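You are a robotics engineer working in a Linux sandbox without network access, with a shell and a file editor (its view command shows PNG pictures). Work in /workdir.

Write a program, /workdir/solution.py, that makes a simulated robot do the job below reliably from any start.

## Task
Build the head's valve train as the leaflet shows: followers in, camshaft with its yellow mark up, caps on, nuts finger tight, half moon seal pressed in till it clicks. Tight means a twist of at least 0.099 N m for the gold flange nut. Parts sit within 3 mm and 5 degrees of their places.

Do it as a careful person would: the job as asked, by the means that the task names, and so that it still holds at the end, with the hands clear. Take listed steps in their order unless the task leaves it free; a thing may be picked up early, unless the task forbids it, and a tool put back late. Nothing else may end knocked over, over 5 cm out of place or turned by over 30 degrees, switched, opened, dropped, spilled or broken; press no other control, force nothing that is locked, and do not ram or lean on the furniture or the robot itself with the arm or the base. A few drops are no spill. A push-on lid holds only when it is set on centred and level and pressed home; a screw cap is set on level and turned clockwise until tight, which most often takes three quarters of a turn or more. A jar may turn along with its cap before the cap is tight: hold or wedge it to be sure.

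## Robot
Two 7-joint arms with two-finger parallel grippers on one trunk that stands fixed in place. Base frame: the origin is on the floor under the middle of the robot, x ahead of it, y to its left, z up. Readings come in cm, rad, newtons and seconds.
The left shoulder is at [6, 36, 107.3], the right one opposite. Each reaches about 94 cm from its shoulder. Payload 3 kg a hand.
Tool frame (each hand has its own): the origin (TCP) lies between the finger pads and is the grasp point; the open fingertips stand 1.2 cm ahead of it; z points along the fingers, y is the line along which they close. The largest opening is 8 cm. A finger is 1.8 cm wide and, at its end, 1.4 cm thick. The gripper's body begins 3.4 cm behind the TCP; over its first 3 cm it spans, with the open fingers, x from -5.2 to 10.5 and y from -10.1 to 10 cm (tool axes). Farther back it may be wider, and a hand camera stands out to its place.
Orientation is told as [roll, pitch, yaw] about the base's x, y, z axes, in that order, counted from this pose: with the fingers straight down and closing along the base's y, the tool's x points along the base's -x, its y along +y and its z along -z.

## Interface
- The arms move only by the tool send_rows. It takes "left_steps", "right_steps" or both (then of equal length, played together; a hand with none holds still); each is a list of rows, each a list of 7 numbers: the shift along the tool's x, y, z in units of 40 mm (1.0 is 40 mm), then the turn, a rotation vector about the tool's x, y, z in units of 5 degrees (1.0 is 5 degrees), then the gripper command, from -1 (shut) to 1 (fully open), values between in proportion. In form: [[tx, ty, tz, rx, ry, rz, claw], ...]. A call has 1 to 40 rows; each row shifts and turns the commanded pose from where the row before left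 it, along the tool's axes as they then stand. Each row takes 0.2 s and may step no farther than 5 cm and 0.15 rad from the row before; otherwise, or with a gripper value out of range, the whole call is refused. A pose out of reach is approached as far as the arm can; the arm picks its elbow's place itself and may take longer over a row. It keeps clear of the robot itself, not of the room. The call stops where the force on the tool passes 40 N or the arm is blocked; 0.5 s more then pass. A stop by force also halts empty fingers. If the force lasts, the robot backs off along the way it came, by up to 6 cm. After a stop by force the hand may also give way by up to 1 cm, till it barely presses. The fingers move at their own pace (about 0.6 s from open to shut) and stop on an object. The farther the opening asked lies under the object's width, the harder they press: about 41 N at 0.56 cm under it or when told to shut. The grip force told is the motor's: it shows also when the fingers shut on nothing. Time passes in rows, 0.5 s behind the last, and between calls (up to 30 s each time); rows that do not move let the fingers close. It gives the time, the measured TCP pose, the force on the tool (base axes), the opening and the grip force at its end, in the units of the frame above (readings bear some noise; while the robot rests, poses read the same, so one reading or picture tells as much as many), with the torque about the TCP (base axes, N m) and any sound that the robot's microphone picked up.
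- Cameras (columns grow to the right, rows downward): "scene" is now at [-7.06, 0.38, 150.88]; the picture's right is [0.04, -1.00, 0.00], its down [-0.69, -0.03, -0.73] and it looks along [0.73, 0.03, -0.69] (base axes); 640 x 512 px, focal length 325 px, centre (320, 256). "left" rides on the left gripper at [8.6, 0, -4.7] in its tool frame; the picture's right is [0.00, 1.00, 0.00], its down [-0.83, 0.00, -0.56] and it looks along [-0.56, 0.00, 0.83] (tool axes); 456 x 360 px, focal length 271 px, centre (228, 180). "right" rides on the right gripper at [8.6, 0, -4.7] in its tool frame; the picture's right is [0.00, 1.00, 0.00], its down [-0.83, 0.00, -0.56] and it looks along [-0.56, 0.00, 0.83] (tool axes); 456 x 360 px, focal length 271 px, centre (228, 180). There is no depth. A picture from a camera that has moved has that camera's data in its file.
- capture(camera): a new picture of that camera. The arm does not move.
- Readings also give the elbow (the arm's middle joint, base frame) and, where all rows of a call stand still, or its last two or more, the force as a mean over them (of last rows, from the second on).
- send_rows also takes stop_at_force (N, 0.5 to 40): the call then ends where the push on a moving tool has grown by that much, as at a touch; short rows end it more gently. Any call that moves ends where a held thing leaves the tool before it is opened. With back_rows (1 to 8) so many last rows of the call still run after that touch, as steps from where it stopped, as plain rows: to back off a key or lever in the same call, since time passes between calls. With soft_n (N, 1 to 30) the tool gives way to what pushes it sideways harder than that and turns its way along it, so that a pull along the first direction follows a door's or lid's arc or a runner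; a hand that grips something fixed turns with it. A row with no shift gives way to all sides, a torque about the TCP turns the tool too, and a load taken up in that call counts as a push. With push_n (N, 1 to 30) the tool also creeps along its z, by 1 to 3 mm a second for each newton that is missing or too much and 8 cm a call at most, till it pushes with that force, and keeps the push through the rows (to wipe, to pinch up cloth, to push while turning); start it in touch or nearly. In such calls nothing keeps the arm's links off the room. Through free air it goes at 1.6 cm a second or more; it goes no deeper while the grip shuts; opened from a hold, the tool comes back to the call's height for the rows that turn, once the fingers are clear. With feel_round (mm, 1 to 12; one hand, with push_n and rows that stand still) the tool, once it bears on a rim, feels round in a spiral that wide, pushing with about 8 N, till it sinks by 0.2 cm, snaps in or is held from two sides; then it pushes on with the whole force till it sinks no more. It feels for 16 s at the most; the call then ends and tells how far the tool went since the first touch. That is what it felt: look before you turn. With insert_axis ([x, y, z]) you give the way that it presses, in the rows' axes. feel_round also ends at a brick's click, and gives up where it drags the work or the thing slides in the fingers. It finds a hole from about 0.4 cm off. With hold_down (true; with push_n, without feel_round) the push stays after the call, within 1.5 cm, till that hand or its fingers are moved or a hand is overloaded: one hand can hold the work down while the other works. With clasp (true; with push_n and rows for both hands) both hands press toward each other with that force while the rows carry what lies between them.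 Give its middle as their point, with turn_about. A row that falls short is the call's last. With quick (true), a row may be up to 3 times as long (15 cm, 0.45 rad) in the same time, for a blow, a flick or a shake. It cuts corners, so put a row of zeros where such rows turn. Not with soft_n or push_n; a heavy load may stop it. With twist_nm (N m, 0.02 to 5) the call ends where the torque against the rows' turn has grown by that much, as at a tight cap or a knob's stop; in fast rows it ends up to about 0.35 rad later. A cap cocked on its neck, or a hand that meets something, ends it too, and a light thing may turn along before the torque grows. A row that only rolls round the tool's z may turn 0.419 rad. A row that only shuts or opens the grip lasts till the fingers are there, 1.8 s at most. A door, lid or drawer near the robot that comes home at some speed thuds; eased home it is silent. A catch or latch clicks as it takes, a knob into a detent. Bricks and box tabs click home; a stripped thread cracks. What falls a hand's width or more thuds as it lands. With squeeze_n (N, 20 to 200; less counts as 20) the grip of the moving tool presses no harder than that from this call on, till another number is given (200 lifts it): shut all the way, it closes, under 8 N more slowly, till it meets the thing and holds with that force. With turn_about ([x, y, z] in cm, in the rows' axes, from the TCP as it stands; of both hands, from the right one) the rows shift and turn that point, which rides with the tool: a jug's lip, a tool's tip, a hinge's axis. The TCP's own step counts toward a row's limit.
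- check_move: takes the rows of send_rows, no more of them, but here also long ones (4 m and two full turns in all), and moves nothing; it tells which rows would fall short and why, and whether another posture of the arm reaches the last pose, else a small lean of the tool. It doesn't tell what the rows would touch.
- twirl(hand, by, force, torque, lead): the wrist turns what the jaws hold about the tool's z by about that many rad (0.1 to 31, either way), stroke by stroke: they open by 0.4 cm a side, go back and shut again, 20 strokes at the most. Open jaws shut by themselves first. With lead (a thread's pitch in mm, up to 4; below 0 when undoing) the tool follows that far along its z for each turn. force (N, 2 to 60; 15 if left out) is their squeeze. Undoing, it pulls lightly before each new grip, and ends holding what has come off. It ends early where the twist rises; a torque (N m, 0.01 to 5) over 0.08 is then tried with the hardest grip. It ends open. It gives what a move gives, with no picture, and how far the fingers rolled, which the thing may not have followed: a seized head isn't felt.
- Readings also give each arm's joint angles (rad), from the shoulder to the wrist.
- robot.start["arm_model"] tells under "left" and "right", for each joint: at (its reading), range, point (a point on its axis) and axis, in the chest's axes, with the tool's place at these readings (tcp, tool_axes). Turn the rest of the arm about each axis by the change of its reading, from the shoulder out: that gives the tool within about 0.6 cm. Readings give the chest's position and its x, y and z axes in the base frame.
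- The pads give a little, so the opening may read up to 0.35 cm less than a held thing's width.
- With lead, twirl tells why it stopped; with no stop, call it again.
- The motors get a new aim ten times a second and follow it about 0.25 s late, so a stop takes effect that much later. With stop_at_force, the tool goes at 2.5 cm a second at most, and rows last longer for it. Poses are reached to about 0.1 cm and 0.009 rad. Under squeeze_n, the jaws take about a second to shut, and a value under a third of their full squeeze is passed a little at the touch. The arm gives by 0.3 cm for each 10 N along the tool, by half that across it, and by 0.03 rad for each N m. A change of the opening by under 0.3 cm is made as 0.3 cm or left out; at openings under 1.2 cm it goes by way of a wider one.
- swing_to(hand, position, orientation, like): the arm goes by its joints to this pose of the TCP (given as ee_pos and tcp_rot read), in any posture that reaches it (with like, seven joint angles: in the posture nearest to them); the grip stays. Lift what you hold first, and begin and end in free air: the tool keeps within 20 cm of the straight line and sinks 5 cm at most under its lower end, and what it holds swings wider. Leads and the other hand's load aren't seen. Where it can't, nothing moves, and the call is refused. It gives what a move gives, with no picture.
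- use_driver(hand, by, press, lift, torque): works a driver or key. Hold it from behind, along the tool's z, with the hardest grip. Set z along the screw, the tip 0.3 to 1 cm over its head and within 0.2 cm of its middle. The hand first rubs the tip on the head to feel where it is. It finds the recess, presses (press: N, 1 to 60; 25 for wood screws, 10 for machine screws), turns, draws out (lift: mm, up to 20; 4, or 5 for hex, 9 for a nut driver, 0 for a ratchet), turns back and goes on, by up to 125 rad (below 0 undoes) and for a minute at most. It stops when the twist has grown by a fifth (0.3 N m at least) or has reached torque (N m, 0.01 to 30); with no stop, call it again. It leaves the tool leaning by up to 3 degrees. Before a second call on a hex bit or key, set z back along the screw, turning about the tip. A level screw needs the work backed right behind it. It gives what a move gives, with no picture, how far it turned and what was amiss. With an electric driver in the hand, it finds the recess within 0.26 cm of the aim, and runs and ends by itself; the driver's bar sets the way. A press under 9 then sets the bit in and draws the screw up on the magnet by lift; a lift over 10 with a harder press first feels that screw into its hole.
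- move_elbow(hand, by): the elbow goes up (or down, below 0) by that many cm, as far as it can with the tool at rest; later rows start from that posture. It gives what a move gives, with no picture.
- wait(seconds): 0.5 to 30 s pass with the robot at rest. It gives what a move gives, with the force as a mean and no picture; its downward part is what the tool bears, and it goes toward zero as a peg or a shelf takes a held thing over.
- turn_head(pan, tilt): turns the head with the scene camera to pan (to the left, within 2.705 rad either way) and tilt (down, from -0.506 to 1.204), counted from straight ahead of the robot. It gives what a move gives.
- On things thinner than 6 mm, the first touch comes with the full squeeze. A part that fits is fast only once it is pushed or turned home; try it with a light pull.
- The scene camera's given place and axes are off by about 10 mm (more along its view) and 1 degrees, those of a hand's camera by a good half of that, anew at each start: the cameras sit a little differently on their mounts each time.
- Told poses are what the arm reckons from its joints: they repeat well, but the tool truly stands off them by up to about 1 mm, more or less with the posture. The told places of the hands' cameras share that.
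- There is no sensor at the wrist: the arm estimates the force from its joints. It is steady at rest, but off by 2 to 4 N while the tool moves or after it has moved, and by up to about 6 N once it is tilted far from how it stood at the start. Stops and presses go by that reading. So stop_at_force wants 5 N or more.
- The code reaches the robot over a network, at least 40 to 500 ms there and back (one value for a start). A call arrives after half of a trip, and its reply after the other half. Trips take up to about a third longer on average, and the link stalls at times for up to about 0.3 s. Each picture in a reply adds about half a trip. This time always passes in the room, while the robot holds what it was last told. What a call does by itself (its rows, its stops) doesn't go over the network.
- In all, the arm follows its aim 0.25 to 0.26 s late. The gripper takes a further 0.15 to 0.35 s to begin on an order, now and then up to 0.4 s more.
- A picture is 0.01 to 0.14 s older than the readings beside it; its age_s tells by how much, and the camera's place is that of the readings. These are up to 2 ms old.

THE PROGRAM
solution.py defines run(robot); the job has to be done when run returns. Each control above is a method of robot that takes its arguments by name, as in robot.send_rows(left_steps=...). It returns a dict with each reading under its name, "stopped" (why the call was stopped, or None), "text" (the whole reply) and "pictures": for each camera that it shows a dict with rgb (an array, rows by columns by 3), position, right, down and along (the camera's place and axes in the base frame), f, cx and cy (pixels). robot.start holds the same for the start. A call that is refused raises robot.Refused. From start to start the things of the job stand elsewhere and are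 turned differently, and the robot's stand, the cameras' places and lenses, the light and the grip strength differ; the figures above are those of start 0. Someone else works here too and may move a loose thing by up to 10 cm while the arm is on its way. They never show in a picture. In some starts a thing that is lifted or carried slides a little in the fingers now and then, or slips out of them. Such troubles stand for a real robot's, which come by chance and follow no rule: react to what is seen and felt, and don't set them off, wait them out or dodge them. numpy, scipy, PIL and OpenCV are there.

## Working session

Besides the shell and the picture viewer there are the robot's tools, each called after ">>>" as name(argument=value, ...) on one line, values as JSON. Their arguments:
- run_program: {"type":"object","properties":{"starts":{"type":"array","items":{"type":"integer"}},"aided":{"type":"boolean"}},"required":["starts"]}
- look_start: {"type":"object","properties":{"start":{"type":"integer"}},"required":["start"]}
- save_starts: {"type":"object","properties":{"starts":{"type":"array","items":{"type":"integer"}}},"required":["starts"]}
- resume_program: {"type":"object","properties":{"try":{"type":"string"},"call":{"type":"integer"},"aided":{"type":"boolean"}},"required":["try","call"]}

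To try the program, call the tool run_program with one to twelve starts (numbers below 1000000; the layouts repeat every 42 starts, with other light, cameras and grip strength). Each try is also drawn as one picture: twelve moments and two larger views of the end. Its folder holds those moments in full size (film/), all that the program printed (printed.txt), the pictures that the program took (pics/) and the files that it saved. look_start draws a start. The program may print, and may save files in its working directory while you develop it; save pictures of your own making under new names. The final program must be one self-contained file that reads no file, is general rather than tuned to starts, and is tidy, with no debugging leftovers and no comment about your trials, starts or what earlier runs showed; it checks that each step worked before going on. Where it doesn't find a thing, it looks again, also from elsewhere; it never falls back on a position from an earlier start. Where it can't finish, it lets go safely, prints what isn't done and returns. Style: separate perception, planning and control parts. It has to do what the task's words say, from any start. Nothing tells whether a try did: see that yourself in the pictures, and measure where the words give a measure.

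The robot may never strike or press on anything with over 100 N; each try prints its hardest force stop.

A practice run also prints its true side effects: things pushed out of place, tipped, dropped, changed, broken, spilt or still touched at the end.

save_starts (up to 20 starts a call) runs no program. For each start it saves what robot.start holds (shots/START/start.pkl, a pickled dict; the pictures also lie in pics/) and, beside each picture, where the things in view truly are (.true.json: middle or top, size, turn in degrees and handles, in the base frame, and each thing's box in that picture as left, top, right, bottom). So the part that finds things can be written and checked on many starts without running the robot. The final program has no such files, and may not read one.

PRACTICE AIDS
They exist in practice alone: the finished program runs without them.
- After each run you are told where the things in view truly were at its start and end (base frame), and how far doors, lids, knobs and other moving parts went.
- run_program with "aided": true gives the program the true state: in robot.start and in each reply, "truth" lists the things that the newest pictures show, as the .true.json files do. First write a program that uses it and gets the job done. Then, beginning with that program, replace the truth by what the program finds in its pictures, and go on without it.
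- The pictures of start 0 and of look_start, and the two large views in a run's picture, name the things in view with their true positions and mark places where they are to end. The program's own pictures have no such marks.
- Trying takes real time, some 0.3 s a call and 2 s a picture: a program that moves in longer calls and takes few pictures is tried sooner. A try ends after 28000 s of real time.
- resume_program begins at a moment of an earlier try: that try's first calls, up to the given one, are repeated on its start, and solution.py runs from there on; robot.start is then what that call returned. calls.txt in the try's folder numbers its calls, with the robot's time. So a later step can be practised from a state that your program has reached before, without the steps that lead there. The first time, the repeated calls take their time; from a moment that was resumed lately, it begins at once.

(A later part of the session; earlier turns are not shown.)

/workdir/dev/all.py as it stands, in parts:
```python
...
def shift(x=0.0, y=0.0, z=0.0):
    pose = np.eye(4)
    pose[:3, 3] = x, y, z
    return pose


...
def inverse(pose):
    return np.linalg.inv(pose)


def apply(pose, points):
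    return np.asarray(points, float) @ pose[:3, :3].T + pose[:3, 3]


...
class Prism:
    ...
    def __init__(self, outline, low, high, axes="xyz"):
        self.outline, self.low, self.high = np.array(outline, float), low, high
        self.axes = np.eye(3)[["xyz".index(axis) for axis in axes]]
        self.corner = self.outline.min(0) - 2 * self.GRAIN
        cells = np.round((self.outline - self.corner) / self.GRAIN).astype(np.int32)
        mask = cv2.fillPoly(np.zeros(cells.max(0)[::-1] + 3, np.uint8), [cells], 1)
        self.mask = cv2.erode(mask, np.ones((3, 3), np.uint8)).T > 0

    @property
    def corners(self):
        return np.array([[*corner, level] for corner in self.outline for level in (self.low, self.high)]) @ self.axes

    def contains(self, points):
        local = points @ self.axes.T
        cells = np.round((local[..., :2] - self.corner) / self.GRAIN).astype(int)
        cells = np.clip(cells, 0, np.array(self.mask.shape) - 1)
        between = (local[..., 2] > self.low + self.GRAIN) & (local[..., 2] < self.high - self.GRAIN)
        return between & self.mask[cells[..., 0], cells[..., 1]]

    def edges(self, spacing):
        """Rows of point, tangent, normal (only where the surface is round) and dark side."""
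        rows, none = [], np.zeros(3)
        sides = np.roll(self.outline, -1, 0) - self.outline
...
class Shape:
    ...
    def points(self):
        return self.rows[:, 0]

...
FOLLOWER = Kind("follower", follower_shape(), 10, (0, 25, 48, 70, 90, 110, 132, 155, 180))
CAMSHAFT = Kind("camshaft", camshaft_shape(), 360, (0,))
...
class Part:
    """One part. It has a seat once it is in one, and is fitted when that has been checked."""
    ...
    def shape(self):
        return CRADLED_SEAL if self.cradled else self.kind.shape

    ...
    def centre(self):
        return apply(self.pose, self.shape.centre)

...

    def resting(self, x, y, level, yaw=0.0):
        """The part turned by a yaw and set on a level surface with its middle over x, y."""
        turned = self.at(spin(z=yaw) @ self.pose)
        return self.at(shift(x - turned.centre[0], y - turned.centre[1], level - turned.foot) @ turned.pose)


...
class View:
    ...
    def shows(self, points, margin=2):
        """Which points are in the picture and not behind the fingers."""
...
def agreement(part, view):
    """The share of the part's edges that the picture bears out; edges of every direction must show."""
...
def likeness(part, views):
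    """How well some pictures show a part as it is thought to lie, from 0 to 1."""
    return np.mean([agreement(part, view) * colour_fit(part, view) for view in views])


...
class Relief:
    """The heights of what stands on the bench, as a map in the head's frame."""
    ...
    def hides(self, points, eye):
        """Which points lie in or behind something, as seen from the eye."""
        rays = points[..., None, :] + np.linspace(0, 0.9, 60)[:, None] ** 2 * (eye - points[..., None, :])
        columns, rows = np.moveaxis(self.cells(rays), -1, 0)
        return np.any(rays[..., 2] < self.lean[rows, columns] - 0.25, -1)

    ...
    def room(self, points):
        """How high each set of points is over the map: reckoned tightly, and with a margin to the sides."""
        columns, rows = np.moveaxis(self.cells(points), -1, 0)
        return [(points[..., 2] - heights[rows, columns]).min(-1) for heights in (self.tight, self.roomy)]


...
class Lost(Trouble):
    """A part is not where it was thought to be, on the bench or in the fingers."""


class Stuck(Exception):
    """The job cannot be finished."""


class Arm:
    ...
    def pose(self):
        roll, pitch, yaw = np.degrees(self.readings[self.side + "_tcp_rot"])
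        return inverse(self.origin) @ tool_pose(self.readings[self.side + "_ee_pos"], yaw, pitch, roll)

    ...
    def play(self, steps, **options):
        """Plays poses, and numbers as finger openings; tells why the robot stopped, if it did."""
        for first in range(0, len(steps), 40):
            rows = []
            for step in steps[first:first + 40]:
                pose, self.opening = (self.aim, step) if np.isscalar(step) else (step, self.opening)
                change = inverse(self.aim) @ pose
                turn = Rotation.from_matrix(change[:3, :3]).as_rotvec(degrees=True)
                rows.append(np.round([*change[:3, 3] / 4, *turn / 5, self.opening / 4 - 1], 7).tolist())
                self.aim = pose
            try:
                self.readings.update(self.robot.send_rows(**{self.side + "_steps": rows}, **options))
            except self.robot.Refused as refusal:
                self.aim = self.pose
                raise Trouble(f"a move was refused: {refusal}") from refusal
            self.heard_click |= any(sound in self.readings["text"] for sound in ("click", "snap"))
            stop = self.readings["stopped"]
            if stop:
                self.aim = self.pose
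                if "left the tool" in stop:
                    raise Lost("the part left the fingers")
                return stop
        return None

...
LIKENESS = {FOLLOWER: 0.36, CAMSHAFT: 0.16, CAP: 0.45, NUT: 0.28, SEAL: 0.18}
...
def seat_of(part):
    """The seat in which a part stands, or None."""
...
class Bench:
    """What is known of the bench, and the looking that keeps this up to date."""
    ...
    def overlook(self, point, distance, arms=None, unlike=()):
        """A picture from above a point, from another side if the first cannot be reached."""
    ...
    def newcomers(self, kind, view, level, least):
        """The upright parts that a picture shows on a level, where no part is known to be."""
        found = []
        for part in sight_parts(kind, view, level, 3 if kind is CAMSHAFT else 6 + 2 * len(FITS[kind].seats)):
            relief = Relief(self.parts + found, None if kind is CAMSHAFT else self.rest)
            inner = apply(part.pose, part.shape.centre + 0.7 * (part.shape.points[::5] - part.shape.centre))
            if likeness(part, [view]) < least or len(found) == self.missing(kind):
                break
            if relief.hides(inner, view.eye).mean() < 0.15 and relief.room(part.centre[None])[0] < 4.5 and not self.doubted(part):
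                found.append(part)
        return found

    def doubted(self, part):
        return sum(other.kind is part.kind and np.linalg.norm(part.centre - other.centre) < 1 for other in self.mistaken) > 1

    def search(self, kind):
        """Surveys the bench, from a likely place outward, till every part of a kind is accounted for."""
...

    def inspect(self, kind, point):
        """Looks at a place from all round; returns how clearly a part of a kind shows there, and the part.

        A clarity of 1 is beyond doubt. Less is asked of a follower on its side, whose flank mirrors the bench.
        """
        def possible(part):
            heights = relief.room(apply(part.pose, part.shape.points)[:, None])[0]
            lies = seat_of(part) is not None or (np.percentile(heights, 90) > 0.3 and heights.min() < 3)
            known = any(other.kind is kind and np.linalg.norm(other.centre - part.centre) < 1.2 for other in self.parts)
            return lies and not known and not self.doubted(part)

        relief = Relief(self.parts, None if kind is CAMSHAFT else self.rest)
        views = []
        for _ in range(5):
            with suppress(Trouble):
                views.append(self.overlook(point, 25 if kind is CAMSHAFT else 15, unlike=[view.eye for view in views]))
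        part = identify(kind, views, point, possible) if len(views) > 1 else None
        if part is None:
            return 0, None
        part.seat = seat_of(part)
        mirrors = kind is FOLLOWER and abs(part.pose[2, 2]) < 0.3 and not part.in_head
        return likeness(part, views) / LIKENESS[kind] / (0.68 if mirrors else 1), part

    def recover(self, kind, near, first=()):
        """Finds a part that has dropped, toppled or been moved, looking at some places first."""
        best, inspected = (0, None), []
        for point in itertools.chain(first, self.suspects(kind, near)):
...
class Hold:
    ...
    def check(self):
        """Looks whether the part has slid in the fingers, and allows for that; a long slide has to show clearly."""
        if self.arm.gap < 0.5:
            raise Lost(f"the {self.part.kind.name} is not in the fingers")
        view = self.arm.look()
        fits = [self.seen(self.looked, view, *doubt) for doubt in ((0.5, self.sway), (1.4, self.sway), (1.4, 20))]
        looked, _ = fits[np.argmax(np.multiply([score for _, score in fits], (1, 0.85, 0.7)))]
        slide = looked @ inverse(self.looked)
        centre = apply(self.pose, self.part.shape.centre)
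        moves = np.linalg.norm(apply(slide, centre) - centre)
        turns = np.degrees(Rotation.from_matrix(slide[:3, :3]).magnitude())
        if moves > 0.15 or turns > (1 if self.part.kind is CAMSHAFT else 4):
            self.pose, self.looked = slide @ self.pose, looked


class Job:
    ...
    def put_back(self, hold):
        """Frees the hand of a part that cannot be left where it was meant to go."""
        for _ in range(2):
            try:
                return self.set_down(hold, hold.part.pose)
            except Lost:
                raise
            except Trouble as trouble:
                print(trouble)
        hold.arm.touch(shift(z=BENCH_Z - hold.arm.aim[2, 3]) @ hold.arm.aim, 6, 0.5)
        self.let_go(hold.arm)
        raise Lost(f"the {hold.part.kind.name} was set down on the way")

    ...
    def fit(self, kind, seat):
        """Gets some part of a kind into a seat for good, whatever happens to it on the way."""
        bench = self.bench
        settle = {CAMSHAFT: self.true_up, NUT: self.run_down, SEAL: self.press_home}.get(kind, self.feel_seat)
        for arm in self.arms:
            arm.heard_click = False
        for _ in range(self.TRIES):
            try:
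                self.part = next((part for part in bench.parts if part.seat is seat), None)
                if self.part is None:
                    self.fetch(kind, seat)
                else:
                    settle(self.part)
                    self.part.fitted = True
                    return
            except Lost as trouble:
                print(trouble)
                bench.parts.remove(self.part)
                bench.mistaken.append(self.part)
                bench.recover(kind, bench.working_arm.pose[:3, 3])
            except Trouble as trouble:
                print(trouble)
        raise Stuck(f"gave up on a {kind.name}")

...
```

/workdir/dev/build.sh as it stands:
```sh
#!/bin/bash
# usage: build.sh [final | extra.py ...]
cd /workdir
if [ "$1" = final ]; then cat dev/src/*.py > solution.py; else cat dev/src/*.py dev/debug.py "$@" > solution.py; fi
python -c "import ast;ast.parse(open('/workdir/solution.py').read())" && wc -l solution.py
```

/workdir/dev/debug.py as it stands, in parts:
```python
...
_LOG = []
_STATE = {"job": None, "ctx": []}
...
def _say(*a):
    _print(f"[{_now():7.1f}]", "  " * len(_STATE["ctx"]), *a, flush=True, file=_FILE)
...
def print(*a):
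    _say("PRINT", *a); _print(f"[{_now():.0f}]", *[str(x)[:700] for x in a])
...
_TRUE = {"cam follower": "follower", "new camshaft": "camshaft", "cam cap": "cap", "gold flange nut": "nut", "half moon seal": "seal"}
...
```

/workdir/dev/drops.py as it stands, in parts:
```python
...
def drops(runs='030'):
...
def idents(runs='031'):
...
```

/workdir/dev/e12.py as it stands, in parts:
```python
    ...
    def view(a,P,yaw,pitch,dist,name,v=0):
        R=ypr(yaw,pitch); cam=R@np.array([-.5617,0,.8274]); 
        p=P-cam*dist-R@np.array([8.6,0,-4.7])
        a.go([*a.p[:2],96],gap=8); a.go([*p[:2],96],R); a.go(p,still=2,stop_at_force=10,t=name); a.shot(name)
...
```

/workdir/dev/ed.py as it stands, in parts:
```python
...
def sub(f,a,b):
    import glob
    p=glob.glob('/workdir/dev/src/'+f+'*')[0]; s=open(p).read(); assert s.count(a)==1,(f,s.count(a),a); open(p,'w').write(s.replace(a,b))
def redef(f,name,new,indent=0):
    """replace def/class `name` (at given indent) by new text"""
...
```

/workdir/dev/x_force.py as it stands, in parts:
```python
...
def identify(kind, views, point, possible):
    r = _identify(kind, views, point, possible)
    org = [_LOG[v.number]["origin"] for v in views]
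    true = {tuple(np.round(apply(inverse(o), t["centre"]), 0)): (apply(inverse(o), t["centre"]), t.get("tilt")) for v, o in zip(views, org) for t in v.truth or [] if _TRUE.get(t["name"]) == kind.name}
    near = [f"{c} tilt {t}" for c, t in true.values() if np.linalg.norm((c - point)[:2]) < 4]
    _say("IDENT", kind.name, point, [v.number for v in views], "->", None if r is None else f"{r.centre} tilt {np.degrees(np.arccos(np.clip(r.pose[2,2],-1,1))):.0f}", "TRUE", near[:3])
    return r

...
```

```bash
cd /workdir; cat dev/lib.py dev/drops.py dev/story.py dev/x_force.py dev/x_fol.py dev/x_skip.py dev/ed.py; cat /tmp/t7.py
```

```text
import sys,glob,pickle,json,os
_src=''.join(open(f).read() for f in sorted(glob.glob('/workdir/dev/src/*.py')))
exec(compile(_src,'/workdir/dev/all.py','exec'))
open('/workdir/dev/all.py','w').write(_src)
np.set_printoptions(precision=3,suppress=True,linewidth=170)
def save(n,im): cv2.imwrite(f"/workdir/view/{n}.png",np.clip(np.ascontiguousarray(im[...,::-1]),0,255).astype(np.uint8) if im.ndim==3 else im)
def camview(p):
    T=np.eye(4); T[:3,:3]=Rotation.from_matrix(np.stack([p['right'],p['down'],p['along']],1)).as_matrix(); T[:3,3]=p['position']
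    return View(p,T,np.eye(4),99)
def overlay(shape,pose,view,size=340,g=.7,text='',draw=True,pad=1.25):
    rows=shape.seen_from(apply(inverse(pose),view.eye)); uv=view.project(apply(pose,rows[:,0]))
    c=(uv.min(0)+uv.max(0))/2; h=min(240,(uv.max(0)-uv.min(0)).max()/2*pad+4); k=size/2/h
    M=np.array([[k,0,size/2-k*c[0]],[0,k,size/2-k*c[1]]])
    im=cv2.warpAffine(view.rgb,M,(size,size),flags=cv2.INTER_CUBIC); im=(255*(np.clip(im,0,255)/255)**g).astype(np.uint8)
    if draw:
        for u in uv*k+M[:,2]: cv2.circle(im,(int(round(u[0])),int(round(u[1]))),1 if size>250 else 0,(255,0,0),-1)
    cv2.putText(im,text,(3,14),0,.45,(0,255,0),1); return im
def grid(ims,cols,n='a'):
    ims=list(ims)
    while len(ims)%cols: ims.append(0*ims[0])
    save(n,np.vstack([np.hstack(ims[i:i+cols]) for i in range(0,len(ims),cols)]))
def load(run):
    import glob as _g
    d=sorted(_g.glob(f'/workdir/runs/{run:03d}_*'))[0] if isinstance(run,int) else '/workdir/runs/'+run
    L=pickle.load(open(d+'/log.pkl','rb')); L['dir']=d
    class _V:
        def __init__(s): s.c={}
        def __len__(s): return len(L['views'])
        def __getitem__(s,i):
            if i not in s.c:
                r=dict(L['views'][i])
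                if 'rgb' not in r: r['rgb']=cv2.imread(f'{d}/v{i}.png')[...,::-1]
                v=View(r,r['tool'],r['mount'],r['gap']); v.rec=r; v.number=i; s.c[i]=v
            return s.c[i]
    L['V']=_V()
    return L
KINDS={k.name:k for k in (FOLLOWER,CAMSHAFT,CAP,NUT,SEAL)}
def tri(*obs):
    A=np.zeros((3,3)); b=np.zeros(3); rays=[]
    for v,u,w in obs:
        d=(v.tool@v.mount)[:3,:3]@np.r_[(np.array([u,w])-v.middle)/v.focal,1]; d/=np.linalg.norm(d); P=np.eye(3)-np.outer(d,d); A+=P; b+=P@v.eye; rays.append((P,v.eye))
    x=np.linalg.solve(A,b); return x.round(2),[round(float(np.linalg.norm(P@(x-e))),2) for P,e in rays]
def restore(run,snap):
    L=load(run); S=L['snaps'][snap]; s=int(run.split('start')[1])%42
    class R: start=pickle.load(open(f'/workdir/shots/{s}/start.pkl','rb'))
    job=Job(R()); b=job.bench; un=lambda l:[Part(KINDS[n],p,cradled=c,fitted=f,seat=None if not k or k[0] is None else FITS[KINDS[n]].seats[k[0]]) for n,p,c,f,*k in l]
    b.parts,b.taken,b.rest=un(S['parts']),un(S['taken']),S['rest']; b.surveys=[(job.arms[L['V'][i].rec['side']=='right'],L['V'][i]) for i in S['surveys'] if i is not None]
    for a,d in zip(job.arms,S['arms']): a.__dict__.update(d)
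    return job,L
def _t(T):
    e=Rotation.from_matrix((T@FINGERS_DOWN)[:3,:3]).as_euler("ZYX",degrees=True); return f"({T[0,3]:.1f} {T[1,3]:.1f} {T[2,3]:.1f}|{e[0]:.0f} {e[1]:.0f} {e[2]:.0f})"
def spotmap(V,relief):
    s=bare_spots(V,relief); im=np.zeros((361,361,3))
    for v in V:
        c,p,sh=v.plan(np.array([0,0,BENCH_Z]),45,4); im[sh]=c[sh]
    im=255*(im/255)**.7
    k=np.round((s[:,:2]+45)*4).astype(int); im[k[:,1],k[:,0]]=im[k[:,1],k[:,0]]*.5+[0,120,0]; return im
exec(open('/workdir/dev/lib.py').read())
import re
def drops(runs='030'):
    out=[]
    for f in sorted(glob.glob(f'/workdir/runs/{runs}*/log.txt')):
        L=load(f.split('/')[-2]); T=open(f).read()
        for m in re.finditer(r'DROP (\w+) from \[(.*?)\] at \[(.*?)\] -> \[(.*?)\] yaw (\S+) tilt (\S+) views (\d+)',T):
            c=np.array(m[4].split(),float); n=int(m[7]); tilt=float(m[6])
            if c[2]<-14: continue
            close=tilt>8 or c[2]>-8
            out.append(dict(L=L,run=f.split('start')[1].split('/')[0],kind=KINDS[m[1]],at=np.array(m[3].split(),float),c=c,yaw=float(m[5]),tilt=tilt,n=n,close=close))
    return out
def crop(v,c,r,size=160,text=''):
    u=v.project(c); h=r*v.focal/np.linalg.norm(v.eye-c); k=size/2/h
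    im=cv2.warpAffine(v.rgb,np.array([[k,0,size/2-k*u[0]],[0,k,size/2-k*u[1]]]),(size,size),flags=cv2.INTER_CUBIC)
    im=(255*(np.clip(im,0,255)/255)**.7).astype(np.uint8); cv2.putText(im,text,(2,12),0,.42,(0,255,0),1); return im
def idents(runs='031'):
    out=[]
    for f in sorted(glob.glob('/workdir/runs/%s*/log.txt'%runs)):
        T=open(f).read().split('\n'); L=load(f.split('/')[-2])
        for i,l in enumerate(T):
            if 'IDENT' not in l: continue
            sc=next(float(re.search(r'\[([\d.]+),',x[10:])[1]) for x in T[i:] if '< inspect' in x)
            m=re.search(r'IDENT (\w+) \[(.*?)\] \[(.*?)\] -> (?:\[(.*?)\] tilt (\d+)|None) TRUE (.*)',l)
            pt=np.array(m[2].split(),float); tr=[(np.array(a.split(),float),float(b)) for a,b in re.findall(r"'\[(.*?)\] tilt (\S+?)'",m[6])]
            vs=[int(v) for v in m[3].split(',')]; r=L['views'][vs[0]]; kind=KINDS[m[1]]
            parts=[Part(KINDS[n],p) for n,p,_ in r['parts']]
            tr=[t for t in tr if t[0][2]>-14 and not any(p.kind is kind and np.linalg.norm(p.centre-t[0])<.8 for p in parts)]
            t=min(tr,key=lambda t:np.linalg.norm(t[0]-pt)) if tr else (None,None)
            out.append(dict(L=L,run=f.split('/')[-2],kind=kind,pt=pt,vs=vs,c=t[0],tilt=t[1],score=sc,parts=parts,rest=r['rest'],got=np.array(m[4].split(),float) if m[4] else None))
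    return out
exec(open('/workdir/dev/drops.py').read())
run=sys.argv[1]; a,b=[float(x) for x in (sys.argv[2:4] or [0,1e9])]
D=iter(idents(run)); T=open(f'/workdir/runs/{run}/log.txt').read().split('\n'); false=[]
r1=lambda x: ' '.join('%.1f'%v for v in x)
for l in T:
    m=re.match(r'\[ *([\d.]+)\]',l)
    if not m: continue
    t=float(m[1]); d=next(D) if 'IDENT' in l else None
    if not a<=t<=b: continue
    out=None
    if d:
        tilt=re.search(r'\] tilt (\d+) TRUE',l)
        if d['c'] is None and d['score']<.8: false.append('%.0f,%.0f:%.2f'%(*d['pt'][:2],d['score']))
        else: out=f"ID v{d['vs'][0]} at {r1(d['pt'][:2])} got {d['got'] is not None and r1(d['got'])} t{tilt and tilt[1]} true {d['c'] is not None and r1(d['c'])} t{d['tilt']} = {d['score']}"
    elif 'DROP' in l or 'PRINT' in l and 'forced' not in l or ('< plan' in l and ('-v' in sys.argv or float(re.search(r'cost=([\d.]+)',l)[1])>5.5)):
        out=re.sub(r' +',' ',l[9:]).replace('follower','F'); out=re.sub(r'(\.\d)\d',r'\1',out); out=re.sub(r' cpu.*','',out)
    if out:
        if false: print('     false',' '.join(false)); false=[]
        print('%.0f'%t,out[:200])
if false: print('     false',' '.join(false))

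_bring = Bench.bring
_rng = {}
FORCE = {"follower": 0.35, "camshaft": 0.0, "cap": 0.0, "nut": 0.0, "seal": 0.0}
def _bring2(self, arm, goal, hold=None):
    rng = _rng.setdefault(0, np.random.default_rng(int(abs(self.arms[0].origin[0, 3]) * 1e4) % 9973 + SEED)) if hold else None
    if hold and not getattr(hold, "spared", False) and not _STATE.get("rescuing") and rng.random() < FORCE[hold.part.kind.name]:
        way = route(arm, self.relief(hold.part), goal, apply(hold.pose, hold.part.shape.points[::3]), FITS[hold.part.kind].clearance, 2.6)
        k = max(1, int(rng.uniform(0.05, 0.55) * len(way))); opened = arm.gap + 0.9
        for each in self.arms:
            if each is not arm: self.park(each)
        if k > 30: arm.play(way[:k - 10]); way = way[k - 10:]; k = 10
        arm.play(way[:k] + [opened] + [way[min(k, len(way) - 1)]] * 3)
        _say("DROP", hold.part.kind.name, "from", hold.part.centre, "at", arm.pose[:3, 3])
        raise Lost("forced drop")
    if hold: hold.spared = True
    return _bring(self, arm, goal, hold)
Bench.bring = _bring2
_identify = identify
def identify(kind, views, point, possible):
    r = _identify(kind, views, point, possible)
    org = [_LOG[v.number]["origin"] for v in views]
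    true = {tuple(np.round(apply(inverse(o), t["centre"]), 0)): (apply(inverse(o), t["centre"]), t.get("tilt")) for v, o in zip(views, org) for t in v.truth or [] if _TRUE.get(t["name"]) == kind.name}
    near = [f"{c} tilt {t}" for c, t in true.values() if np.linalg.norm((c - point)[:2]) < 4]
    _say("IDENT", kind.name, point, [v.number for v in views], "->", None if r is None else f"{r.centre} tilt {np.degrees(np.arccos(np.clip(r.pose[2,2],-1,1))):.0f}", "TRUE", near[:3])
    return r

SEED = 1
_recover = Bench.recover
def _recover2(self, kind, near, first=()):
    n = len(self.parts); _recover(self, kind, near, first)
    if len(self.parts) == n: raise Stuck("DEV: not recovered")
    if _now() > 2600: raise Stuck("DEV: time")
Bench.recover = _recover2
_move = Job.move
def _move2(self, part, leg):
    _STATE["rescuing"] = leg.topples
    return _move(self, part, leg)
Job.move = _move2

for _k in (CAMSHAFT, CAP, NUT, SEAL): FITS[_k] = replace(FITS[_k])
def _build(self):
    self.prepare()
    for seat in FITS[FOLLOWER].seats:
        self.fit(FOLLOWER, seat); self.done.append(FOLLOWER)
Job.build = _build
Job.run_down = lambda self, nut: None
import re
def sub(f,a,b):
    import glob
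    p=glob.glob('/workdir/dev/src/'+f+'*')[0]; s=open(p).read(); assert s.count(a)==1,(f,s.count(a),a); open(p,'w').write(s.replace(a,b))
def redef(f,name,new,indent=0):
    """replace def/class `name` (at given indent) by new text"""
    import glob
    p=glob.glob('/workdir/dev/src/'+f+'*')[0]; L=open(p).read().split('\n'); pad=' '*indent
    idx=[i for i,l in enumerate(L) if re.match(pad+r'(def|class) '+name+r'\b',l)]; assert len(idx)==1,(name,idx)
    i=idx[0]; j=i+1
    while j<len(L) and (not L[j].strip() or L[j].startswith(pad+' ')): j+=1
    while not L[j-1].strip(): j-=1
    while L[i-1].startswith(pad+'@'): i-=1
    if new: L[i:j]=new.strip('\n').split('\n')
    else:
        while j<len(L) and not L[j].strip(): j+=1
        del L[i:j]
    open(p,'w').write('\n'.join(L))
exec(open('/workdir/dev/drops.py').read())
import time
D=idents()
cases=[('031_start0',319),('031_start1',24),('031_start21',37),('031_start14',80),('031_start14',287),('031_start7',61),('031_start14',243),('031_start16',57),('031_start14',177),('031_start1',207)]
for run,v0 in cases[int(sys.argv[1])::2]:
    d=next(d for d in D if d['run']==run and d['vs'][0]==v0); V=d['L']['V']; views=[V[i] for i in d['vs']]; kind=d['kind']
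    snap=max(k for k,s in enumerate(d['L']['snaps']) if len(s['done'])<=sum(f for n,p,f in views[0].rec['parts']))
    job,L=restore(run,snap); b=job.bench; b.parts=d['parts']
    it=iter(views); b.overlook=lambda *a,**k: next(it)
    t=time.process_time(); sc,p=b.inspect(kind,d['pt']); t1=time.process_time()
    b.parts.append(p)
    leg=plan_rescue(job.arms,b.relief(p),p,b.spots(kind,rough=True))
    print(run,v0,d['tilt'],'%.2f'%sc,(p.centre-d['c']).round(2),round(np.degrees(np.arccos(np.clip(p.pose[2,2],-1,1)))),'%.0fs %.0fs'%(t1-t,time.process_time()-t1),leg and (leg.arm.side,_t(leg.take),_t(leg.leave),leg.grip.width,round(leg.cost,1),round(np.degrees(np.arccos((leg.leave@inverse(leg.grip.pose))[2,2])))),flush=True)
```

```bash
cd /workdir; cat > /tmp/t8.py <<'EOF'
exec(open('/workdir/dev/drops.py').read())
def got(runs):
    out=[]; D=iter(idents(runs))
    for f in sorted(glob.glob('/workdir/runs/%s*/log.txt'%runs)):
        T=open(f).read().split('\n')
        for i,l in enumerate(T):
            if 'IDENT' not in l: continue
            d=next(D); x=next(x for x in T[i:] if '< inspect' in x)
            m=re.search(r'\((\S+) (\S+) (\S+) \| (\S+) (\S+) (\S+)\)',x)
            if not m: continue
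            v=[float(a) for a in m.groups()]; P=shift(*v[:3]); P[:3,:3]=Rotation.from_euler('ZYX',v[3:],degrees=True).as_matrix()
            d['part']=Part(d['kind'],P); out.append(d)
    return out
if __name__=='__main__':
  for d in got('032')+got('031'):
    if d['score']<0.7: continue
    L=d['L']; V=L['V']; p=d['part']; sv=[i for i in L['snaps'][0]['surveys'] if i is not None]
    rel=Relief(d['parts'],d['rest']); true=d['c'] is not None and np.linalg.norm(d['c']-p.centre)<.6
    s=[]
    for i in sv:
        o=V[i]
        if not o.shows(p.centre[None])[0] or rel.hides(p.centre[None]+[0,0,1],o.eye)[0]: continue
        later=[k for k in range(i+1,d['vs'][0]) if np.abs(L['views'][k]['tool']-L['views'][i]['tool']).max()<.3]
        s.append('%.2f>%s'%(agreement(p,o), '%.2f'%agreement(p,V[later[-1]]) if later else '-'))
    print(d['run'][2:],d['vs'][0],'TRUE ' if true else 'false',p.centre.round(1),'t%.0f'%np.degrees(np.arccos(np.clip(p.pose[2,2],-1,1))),'%.2f'%d['score'],' '.join(s))
    V.c={k:v for k,v in V.c.items() if k in sv}
EOF
python /tmp/t8.py | sort -k3,3 -s | awk '{print}' | cut -c1-130 > /tmp/t8.out; wc -l /tmp/t8.out; grep TRUE /tmp/t8.out | awk 'NR%2==0' | head -45;  grep false /tmp/t8.out | awk 'NR%2==0' | head -50
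```

```text
119 /tmp/t8.out
2_start1 28 TRUE  [-11.1  22.4  -9.7] t0 1.64 0.66>0.66 0.53>- 0.63>-
2_start14 41 TRUE  [-10.4  10.6 -10.8] t0 1.41 0.03>0.02 0.04>- 0.04>- 0.03>0.48 0.03>-
2_start14 62 TRUE  [-15.2  30.8 -10.7] t0 1.49 0.04>0.53 0.02>-
2_start14 170 TRUE  [-14.3  16.7 -10.6] t90 1.43 0.02>0.03 0.07>0.04 0.04>0.03 0.03>0.03
2_start20 30 TRUE  [ 0.  12.3 -1.5] t90 0.85 0.06>- 0.13>0.28
2_start20 76 TRUE  [-12.7  17.  -10.7] t0 1.36 0.04>0.54 0.04>0.05 0.05>0.05 0.03>0.02
2_start20 111 TRUE  [-15.6  24.7 -10.6] t90 1.21 0.03>0.03 0.03>0.03
2_start20 127 TRUE  [-17.   27.9 -10.7] t0 1.43 0.04>0.05 0.04>0.50
2_start20 141 TRUE  [ -7.7  15.2 -10.5] t90 1.29 0.07>0.23 0.05>0.06 0.06>0.06 0.04>0.03
2_start20 152 TRUE  [ -7.7  15.2 -10.5] t90 1.28 0.07>0.21 0.05>0.06 0.06>0.06 0.04>0.03
2_start20 244 TRUE  [ 0.  12.3 -1.4] t90 0.83 0.06>0.23 0.12>0.24
2_start21 53 TRUE  [-4.8 21.4 -9.8] t0 1.29 0.16>0.45 0.16>- 0.07>-
1_start0 24 TRUE  [ 0.  -6.6 -1.8] t57 1.38 0.06>0.47 0.05>-
1_start0 297 TRUE  [-17.6  17.  -10.7] t2 1.60 0.04>0.03 0.07>0.04 0.05>0.05 0.03>0.03
1_start0 319 TRUE  [ 0.3 12.5 -1.8] t44 1.49 0.00>0.00 0.13>0.34
1_start1 24 TRUE  [ -0.3 -12.4  -1.8] t138 0.94 0.10>- 0.08>0.25
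1_start1 207 TRUE  [ -7.5 -19.2 -10.3] t23 1.59 0.04>0.04 0.04>0.46 0.01>0.02
1_start14 177 TRUE  [-15.1  21.6 -10.9] t175 1.16 0.05>0.04 0.04>0.05 0.05>0.04 0.07>0.05
1_start14 243 TRUE  [-16.7  23.8 -10.5] t13 1.27 0.02>0.03 0.02>0.08 0.03>0.42
1_start14 271 TRUE  [-1.6 26.6 -9.8] t6 1.44 0.50>0.59 0.39>0.37
1_start14 298 TRUE  [-14.8  25.  -10.7] t89 0.84 0.03>0.18 0.03>0.05 0.05>0.06
1_start14 442 TRUE  [-14.2  28.2 -10.7] t6 1.42 0.04>0.02 0.00>0.00 0.03>0.03
1_start16 26 TRUE  [ 0.2 -6.6 -1.8] t40 1.30 0.08>0.50
1_start16 40 TRUE  [-14.6  19.5 -10.7] t0 1.40 0.03>- 0.02>- 0.03>-
1_start16 66 TRUE  [-0.  -2.5 -1.8] t16 1.46 0.23>0.48 0.07>-
1_start21 37 TRUE  [-0.2 -7.  -1.8] t155 1.30 0.34>0.37 0.14>-
1_start7 27 TRUE  [-21.1  15.6 -10.8] t2 1.57 0.04>- 0.03>- 0.03>- 0.02>0.53
1_start7 61 TRUE  [-5.8 26.7 -9.1] t90 1.25 0.06>0.49 0.10>-
2_start0 95 false [-0.1 -2.7 -1.8] t180 0.90 0.07>- 0.28>0.29 0.10>0.30
2_start0 111 false [-0.1 -2.8 -1.9] t176 1.03 0.00>0.00 0.23>0.38 0.11>0.22
2_start0 140 false [ -0.1 -12.5  -1.7] t180 0.84 0.16>0.36
2_start0 150 false [-0.1 -2.9 -1.7] t180 0.88 0.00>0.00 0.19>0.31 0.15>0.26
2_start1 51 false [  0.  -12.6  -1.7] t169 1.01 0.03>- 0.12>0.23
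2_start14 141 false [-10.1  10.7  -9.8] t25 0.76 0.02>0.33 0.03>0.11 0.04>0.08 0.03>0.20 0.04>0.27
2_start14 162 false [  0.1 -12.5  -1.9] t176 0.92 0.15>0.25 0.07>0.07 0.05>0.05
2_start20 55 false [ -4.3 -13.5  -0.4] t90 0.82 0.14>0.14 0.41>0.41
2_start20 98 false [-20.7  23.4 -10.9] t180 1.05 0.04>0.43 0.03>0.03
2_start20 168 false [ -7.7  16.7 -10.6] t90 0.92 0.13>0.16 0.02>0.04 0.07>0.11 0.15>0.15
2_start20 208 false [ -5.8 -21.8 -11. ] t78 0.99 
2_start20 221 false [ -6.8 -21.8 -10.9] t79 0.93 
2_start20 255 false [ -7.7  16.7 -10.5] t90 0.90 0.13>0.21 0.02>0.04 0.07>0.21 0.15>0.25
1_start0 212 false [  0. -13.  -2.] t132 0.73 0.07>0.05 0.18>0.22
1_start0 379 false [ 0.6 -2.6 -1.7] t48 0.86 0.00>0.00 0.05>0.28 0.02>0.18
1_start0 417 false [ 0.4 -3.1 -1.9] t48 0.71 0.03>0.12 0.05>0.21 0.13>0.36
1_start0 440 false [-4.1 13.4 -0.3] t91 0.75 0.31>0.32 0.35>0.36 0.02>0.02
1_start0 498 false [-4.2 13.4 -0.1] t74 0.74 0.10>0.10 0.25>0.21
1_start0 517 false [ 1.1 13.3 -1.4] t6 0.88 0.05>0.11 0.05>0.05
1_start0 574 false [-0.   6.9 -1.3] t172 0.70 0.15>0.19 0.16>0.16
1_start0 668 false [-0.3 -2.7 -0.9] t116 0.72 0.06>0.06 0.18>0.24 0.14>0.28
1_start1 200 false [-14.6 -16.3 -11. ] t180 0.82 0.05>0.06 0.05>0.06 0.08>0.07
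1_start14 116 false [ -4.3 -14.   -1.4] t90 0.87 0.07>0.07 0.12>0.14 0.30>0.30
1_start14 128 false [ -4.2 -13.4  -0.5] t90 0.94 0.04>0.04 0.19>0.15 0.37>0.39
1_start14 328 false [-0.  -6.9 -1.2] t135 0.70 0.15>0.21 0.03>0.10
1_start14 385 false [  0.  -12.4  -1.8] t170 0.89 0.13>0.24 0.06>0.10 0.12>0.05
1_start16 114 false [ -0.2 -12.4  -1.6] t173 0.89 0.12>0.15 0.09>0.13
1_start21 54 false [ 0.6 35.9 -9.6] t91 0.88 0.12>0.11 0.27>0.21
1_start21 104 false [ -0.  -12.5  -1.6] t180 0.86 0.05>- 0.17>0.26
1_start21 138 false [ -4.3 -14.   -0.1] t87 0.87 0.04>0.05 0.31>0.28
1_start7 137 false [-0.4 -7.2 -1.9] t77 0.70 0.08>0.17 0.17>0.10
```

```bash
cd /workdir; cp -r dev/src dev/src_032; cat > /tmp/e1.py <<'EOF'
exec(open('/workdir/dev/ed.py').read())
sub('b_','''    @property
    def upright(self):''','''    @property
    def core(self):
        """Points well inside the part."""
        return apply(self.pose, self.shape.centre + 0.7 * (self.shape.points[::5] - self.shape.centre))

    @property
    def upright(self):''')
sub('b_','''    def resting(self''','''    def overlaps(self, other):
        if np.linalg.norm(self.centre - other.centre) > self.shape.radius + other.shape.radius:
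            return False
        core = apply(inverse(other.pose), self.core)
        return np.any([prism.contains(core) for prism in other.shape.prisms], 0).mean() > 0.1

    def resting(self''')
sub('g_','''            inner = apply(part.pose, part.shape.centre + 0.7 * (part.shape.points[::5] - part.shape.centre))
''','')
sub('g_','relief.hides(inner, view.eye)','relief.hides(part.core, view.eye)')
redef('g_','inspect','''
    def inspect(self, kind, point):
        """Looks at a place from all round; returns how clearly a part of a kind shows there, and the part.

        A clarity of 1 is beyond doubt. Less is asked of a follower on its side, whose flank mirrors the bench,
        and more of what looked the same in the surveys.
        """
        def possible(part):
            heights = relief.room(apply(part.pose, part.shape.points)[:, None])[0]
            lies = seat_of(part) is not None or (np.percentile(heights, 90) > 0.3 and heights.min() < 3)
            return lies and not any(map(part.overlaps, self.parts)) and not self.doubted(part)

        relief = Relief(self.parts, None if kind is CAMSHAFT else self.rest)
        views = []
        for _ in range(5):
            with suppress(Trouble):
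                views.append(self.overlook(point, 25 if kind is CAMSHAFT else 15, unlike=[view.eye for view in views]))
        part = identify(kind, views, point, possible) if len(views) > 1 else None
        if part is None:
            return 0, None
        part.seat = seat_of(part)
        seen = likeness(part, views)
        mirrors = kind is FOLLOWER and abs(part.pose[2, 2]) < 0.3 and not part.in_head
        stale = any(agreement(part, view) > 0.85 * seen for _, view in self.surveys)
        return seen / LIKENESS[kind] / (0.68 if mirrors else 1) / (1.25 if stale else 1), part
''',4)
sub('f_','''class Stuck(Exception):''','''class Dropped(Lost):
    """A part has left the fingers."""


class Stuck(Exception):''')
sub('f_','''    """A part is not where it was thought to be, on the bench or in the fingers."""''','''    """A part is not where it was thought to be."""''')
sub('f_','raise Lost("the part left the fingers")','raise Dropped("the part left the fingers")')
sub('g_','raise Lost(f"the {self.part.kind.name} is not in the fingers")','raise Dropped(f"the {self.part.kind.name} is not in the fingers")')
sub('g_','raise Lost(f"the {hold.part.kind.name} was set down on the way")','raise Dropped(f"the {hold.part.kind.name} was set down on the way")')
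sub('g_','''                bench.mistaken.append(self.part)
''','''                if not isinstance(trouble, Dropped):
                    bench.mistaken.append(self.part)
''')
EOF
python /tmp/e1.py; sed -i 's/raise Lost("forced drop")/raise Dropped("forced drop")/' dev/x_force.py
cat > /tmp/t9.py <<'EOF'
__name__='x'
exec(open('/tmp/t8.py').read())
for d in got('032')+got('031'):
    if d['score']<0.75: continue
    L=d['L']; V=L['V']; p=d['part']; sv=[i for i in L['snaps'][0]['surveys'] if i is not None]
    true=d['c'] is not None and np.linalg.norm(d['c']-p.centre)<.6
    ov=any(map(p.overlaps,d['parts']))
    mirrors=abs(p.pose[2, 2]) < 0.3 and not p.in_head
    seen=d['score']*.36*(.68 if mirrors and d['run'][:3]=='032' else 1)
    stale=any(agreement(p,V[i])>.85*seen for i in sv)
    if (true and (ov or stale)) or (not true and not ov and not stale):
        print(d['run'][2:],d['vs'][0],'TRUE ' if true else 'false',p.centre.round(1),'t%.0f'%np.degrees(np.arccos(np.clip(p.pose[2,2],-1,1))),'%.2f'%d['score'],ov,stale, d['c'], d['tilt'])
EOF
python /tmp/t9.py
```

```text
2_start1 28 TRUE  [-11.1  22.4  -9.7] t0 1.64 False True [-11.09  22.53  -9.76] 0.0
2_start14 28 TRUE  [-7.2 28.  -9.8] t0 1.61 False True [-7.18 27.99 -9.81] 0.0
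2_start14 50 TRUE  [-1.4 26.8 -9.7] t0 1.70 False True [-1.39 26.77 -9.81] 0.0
2_start14 141 false [-10.1  10.7  -9.8] t25 0.76 False False [-10.46  10.61 -10.75] 0.0
2_start14 157 false [ -4.4 -13.9  -1.4] t90 0.86 False False None None
2_start20 85 TRUE  [-1.4 26.7 -9.7] t0 1.53 False True [-1.35 26.68 -9.75] 0.0
2_start20 98 false [-20.7  23.4 -10.9] t180 1.05 False False None None
2_start20 104 false [-20.6  23.4 -11. ] t180 1.12 False False None None
2_start20 168 false [ -7.7  16.7 -10.6] t90 0.92 False False [ -7.66  15.09 -10.59] 90.0
2_start20 228 false [-8.2 15.4 -9.4] t105 0.80 False False [ -7.66  15.09 -10.59] 90.0
2_start20 255 false [ -7.7  16.7 -10.5] t90 0.90 False False [ -7.66  15.09 -10.59] 90.0
2_start21 28 TRUE  [-16.6  27.6  -9.7] t0 1.50 False True [-16.63  27.64  -9.86] 0.0
2_start21 66 TRUE  [-10.7  27.6  -9.7] t0 1.31 False True [-10.73  27.72  -9.86] 0.0
1_start0 509 false [ 1.  13.3 -1.3] t5 0.83 False False [ 0.17 12.45 -1.8 ] 39.0
1_start0 517 false [ 1.1 13.3 -1.4] t6 0.88 False False [ 0.17 12.45 -1.8 ] 39.0
1_start1 200 false [-14.6 -16.3 -11. ] t180 0.82 False False None None
1_start14 73 false [-19.   25.  -10.8] t171 1.02 False False None None
1_start14 271 TRUE  [-1.6 26.6 -9.8] t6 1.44 False True [-1.51 26.58 -9.82] 0.0
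1_start21 28 TRUE  [-16.5  21.2  -9.8] t3 1.55 False True [-16.55  21.32  -9.85] 0.0
1_start21 43 TRUE  [-0.2 -7.  -1.8] t158 1.28 False True [-0.2  -7.1  -1.79] 161.0
1_start7 52 TRUE  [-3.2 27.5 -9.7] t4 1.66 False True [-3.16 27.63 -9.78] 0.0
```

```bash
cd /workdir; cat > dev/x_ident.py <<'EOF'

_identify = identify
def identify(kind, views, point, possible):
    r = _identify(kind, views, point, possible)
    org = [_LOG[v.number]["origin"] for v in views]
    true = {tuple(np.round(apply(inverse(o), t["centre"]), 0)): (apply(inverse(o), t["centre"]), t.get("tilt")) for v, o in zip(views, org) for t in v.truth or [] if _TRUE.get(t["name"]) == kind.name}
    near = [f"{c} tilt {t}" for c, t in true.values() if np.linalg.norm((c - point)[:2]) < 4]
    _say("IDENT", kind.name, point, [v.number for v in views], "->", None if r is None else f"{r.centre} tilt {np.degrees(np.arccos(np.clip(r.pose[2,2],-1,1))):.0f}", "TRUE", near[:3])
    return r
_recover = Bench.recover
def _recover2(self, kind, near, first=()):
    _STATE["recovers"] = _STATE.get("recovers", 0) + 1
    if _tm.process_time() > CPU_CAP: raise Stuck("DEV: cpu")
    _say("DROP", kind.name, "near", near)
    n = len(self.parts); _recover(self, kind, near, first)
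    if len(self.parts) == n:
        _STATE["fails"] = _STATE.get("fails", 0) + 1
        if _STATE["fails"] > 1: raise Stuck("DEV: not recovered")
Bench.recover = _recover2
CPU_CAP = 1500
EOF
dev/build.sh dev/x_ident.py
```

```text
2153 solution.py
```

>>> run_program(starts=[45,47,48,62], aided=true)

```text
start 45: the program ran to its end; ended at 2536 s after 868 calls; force stops 0; side effects: none; picture: runs/033_start45/film.png
truly, at the start (base frame, cm): cam follower middle [65.7, 26.0, 74.3], turned -92.0 degrees; cam follower middle [65.4, 19.8, 74.3], turned -92.0 degrees; cam follower middle [71.7, 25.8, 74.3], turned -92.0 degrees; cam follower middle [71.4, 19.6, 74.3], turned -92.0 degrees; cam follower middle [77.7, 25.5, 74.3], turned -92.0 degrees; cam follower middle [77.4, 19.3, 74.3], turned -92.0 degrees; new camshaft middle [63.5, -0.8, 76.2], turned -99.0 degrees; cam cap middle [70.9, -25.5, 73.8], turned 0.0 degrees; cam cap middle [75.5, -25.4, 73.8], turned 0.0 degrees; cam cap middle [80.1, -25.4, 73.8], turned 0.0 degrees; gold flange nut middle [61.7, -21.0, 73.3], turned -90.0 degrees; gold flange nut middle [61.7, -25.5, 73.3], turned -90.0 degrees; gold flange nut middle [61.7, -30.0, 73.3], turned -90.0 degrees; gold flange nut middle [66.3, -21.0, 73.3], turned -90.0 degrees; gold flange nut middle [66.3, -25.5, 73.3], turned -90.0 degrees; gold flange nut middle [66.3, -30.0, 73.3], turned -90.0 degrees
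truly, at the end (base frame, cm): cam follower middle [79.5, 11.3, 81.0], turned -120.0 degrees; new camshaft middle [79.5, -2.3, 84.0], turned -90.0 degrees; cam cap middle [79.5, -1.0, 85.1], turned -91.0 degrees; cam cap middle [79.5, 8.6, 85.1], turned -90.0 degrees; cam cap middle [79.5, -10.6, 85.1], turned -90.0 degrees; gold flange nut middle [77.1, 8.6, 86.6], turned 26.0 degrees; gold flange nut middle [81.9, 8.6, 86.6], turned -102.0 degrees; half moon seal middle [79.5, 14.2, 83.2], turned 89.0 degrees; black boot middle [62.3, -49.5, 74.6], turned -90.0 degrees
[1002] the cap is not where it was

start 47: the program ran to its end; ended at 2747 s after 876 calls; force stops 1, the hardest at 44 N; side effects: none; picture: runs/033_start47/film.png
truly, at the start (base frame, cm): cam follower middle [63.3, 25.8, 74.3], turned -81.0 degrees; cam follower middle [64.3, 19.6, 74.3], turned -81.0 degrees; cam follower middle [69.3, 26.7, 74.3], turned -81.0 degrees; cam follower middle [70.2, 20.5, 74.3], turned -81.0 degrees; cam follower middle [75.2, 27.6, 74.3], turned -81.0 degrees; cam follower middle [76.1, 21.5, 74.3], turned -81.0 degrees; new camshaft middle [63.3, -1.3, 76.2], turned -94.0 degrees; cam cap middle [71.9, -27.2, 73.8], turned -4.0 degrees; cam cap middle [76.5, -27.5, 73.8], turned -4.0 degrees; cam cap middle [81.1, -27.8, 73.8], turned -4.0 degrees; gold flange nut middle [63.1, -22.1, 73.3], turned -94.0 degrees; gold flange nut middle [62.8, -26.6, 73.3], turned -94.0 degrees; gold flange nut middle [62.5, -31.1, 73.3], turned -94.0 degrees; gold flange nut middle [67.7, -22.4, 73.3], turned -94.0 degrees; gold flange nut middle [67.4, -26.9, 73.3], turned -94.0 degrees; gold flange nut middle [67.1, -31.4, 73.3], turned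 -94.0 degrees
truly, at the end (base frame, cm): cam follower middle [79.5, -13.3, 81.0], turned -19.0 degrees; cam follower middle [79.5, 5.9, 81.0], turned -90.0 degrees; cam follower middle [79.5, -3.7, 81.0], turned -15.0 degrees; cam follower middle [79.5, 11.3, 81.0], turned 139.0 degrees; cam follower middle [79.5, 1.7, 81.0], turned -113.0 degrees; new camshaft middle [79.5, -2.4, 84.0], turned -90.0 degrees; cam cap middle [79.5, -1.0, 85.1], turned -90.0 degrees; cam cap middle [79.5, -10.6, 85.1], turned -90.0 degrees; cam cap middle [79.5, 8.6, 85.1], turned -90.0 degrees; half moon seal middle [79.5, 14.2, 83.2], turned -90.0 degrees; black boot middle [62.3, -49.5, 74.6], turned -90.0 degrees
[418] the follower is not where it was
[2179] the seal is not where it was
[2290] no way to bring the seal to its place
[2404] something is in the way at the seal
[2544] no way to bring the seal to its place

start 48: the program ran to its end; ended at 3485 s after 983 calls; force stops 1, the hardest at 42 N; side effects: none; picture: runs/033_start48/film.png
truly, at the start (base frame, cm): cam follower middle [71.2, 15.2, 74.3], turned -85.0 degrees; cam follower middle [71.7, 9.1, 74.3], turned -85.0 degrees; cam follower middle [77.1, 15.8, 74.3], turned -85.0 degrees; cam follower middle [77.7, 9.6, 74.3], turned -85.0 degrees; cam follower middle [83.1, 16.3, 74.3], turned -85.0 degrees; cam follower middle [83.7, 10.2, 74.3], turned -85.0 degrees; new camshaft middle [61.7, -11.6, 76.2], turned -89.0 degrees; cam cap middle [72.3, -36.8, 73.8], turned 2.0 degrees; cam cap middle [76.9, -36.6, 73.8], turned 2.0 degrees; cam cap middle [81.5, -36.4, 73.8], turned 2.0 degrees; gold flange nut middle [63.0, -32.6, 73.3], turned -88.0 degrees; gold flange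 nut middle [63.2, -37.1, 73.3], turned -88.0 degrees; gold flange nut middle [63.3, -41.6, 73.3], turned -88.0 degrees; gold flange nut middle [67.6, -32.5, 73.3], turned -88.0 degrees; gold flange nut middle [67.7, -37.0, 73.3], turned -88.0 degrees; gold flange nut middle [67.9, -41.5, 73.3], turned -88.0 degrees
truly, at the end (base frame, cm): cam follower middle [79.5, 1.3, 81.0], turned -112.0 degrees; new camshaft middle [79.5, -12.4, 84.0], turned -90.0 degrees; cam cap middle [79.5, -11.0, 85.1], turned -90.0 degrees; cam cap middle [79.5, -1.4, 85.1], turned -91.0 degrees; cam cap middle [79.5, -20.6, 85.1], turned -89.0 degrees; gold flange nut middle [81.9, -1.4, 86.6], turned 15.0 degrees; gold flange nut middle [77.1, -1.4, 86.6], turned -155.0 degrees; half moon seal middle [79.5, 4.2, 83.2], turned 90.0 degrees; black boot middle [62.3, -59.5, 74.6], turned -90.0 degrees; black boot middle [62.3, -55.7, 74.6], turned -90.0 degrees; black boot middle [62.3, -51.9, 74.6], turned -90.0 degrees
[298] the part left the fingers
[677] the part left the fingers

start 62: the program ran to its end; ended at 2154 s after 734 calls; force stops 3, the hardest at 43 N; side effects: none; picture: runs/033_start62/film.png
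truly, at the start (base frame, cm): cam follower middle [72.1, 6.0, 74.3], turned -92.0 degrees; cam follower middle [71.9, -0.2, 74.3], turned -92.0 degrees; cam follower middle [78.1, 5.7, 74.3], turned -92.0 degrees; cam follower middle [77.9, -0.5, 74.3], turned -92.0 degrees; cam follower middle [84.1, 5.5, 74.3], turned -92.0 degrees; cam follower middle [83.9, -0.7, 74.3], turned -92.0 degrees; new camshaft middle [64.7, -20.8, 76.2], turned -95.0 degrees; cam cap middle [73.2, -45.2, 73.8], turned -3.0 degrees; cam cap middle [77.8, -45.4, 73.8], turned -3.0 degrees; cam cap middle [82.4, -45.6, 73.8], turned -3.0 degrees; gold flange nut middle [64.2, -40.3, 73.3], turned -93.0 degrees; gold flange nut middle [64.0, -44.8, 73.3], turned -93.0 degrees; gold flange nut middle [63.8, -49.2, 73.3], turned -93.0 degrees; gold flange nut middle [68.8, -40.5, 73.3], turned -93.0 degrees; gold flange nut middle [68.6, -45.0, 73.3], turned -93.0 degrees; gold flange nut middle [68.4, -49.5, 73.3], turned -93.0 degrees
truly, at the end (base frame, cm): cam follower middle [79.5, -33.3, 81.0], turned -79.0 degrees; cam follower middle [79.5, -8.7, 81.0], turned -180.0 degrees; new camshaft middle [79.5, -22.4, 84.0], turned -90.0 degrees; cam cap middle [79.5, -11.4, 85.1], turned -90.0 degrees; cam cap middle [79.5, -21.0, 85.1], turned -89.0 degrees; cam cap middle [79.5, -30.6, 85.1], turned -89.0 degrees; gold flange nut middle [81.9, -30.6, 86.6], turned -90.0 degrees; black boot middle [62.3, -69.5, 74.6], turned -90.0 degrees; black boot middle [62.3, -65.7, 74.6], turned -90.0 degrees; black boot middle [62.3, -61.9, 74.6], turned -90.0 degrees; red boot middle [62.3, -58.1, 74.6], turned -90.0 degrees; blue ignition lead middle [77.6, -68.4, 73.8]; blue ignition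 lead middle [77.6, -64.6, 73.8]; blue ignition lead middle [77.6, -60.8, 73.8]
[656] something is in the way at the follower
[1960] the right arm was stopped on its way: stopped in row 3 (right hand): the force on the tool passed its limit at 40 N (the readings are from after the stop); the commanded pose is now the measured one
[1966] the right arm was stopped on its way: stopped in row 3 (right hand): the force on the tool passed its limit at 42 N (the readings are from after the stop); the commanded pose is now the measured one
[1971] the seal was set down on the way
```

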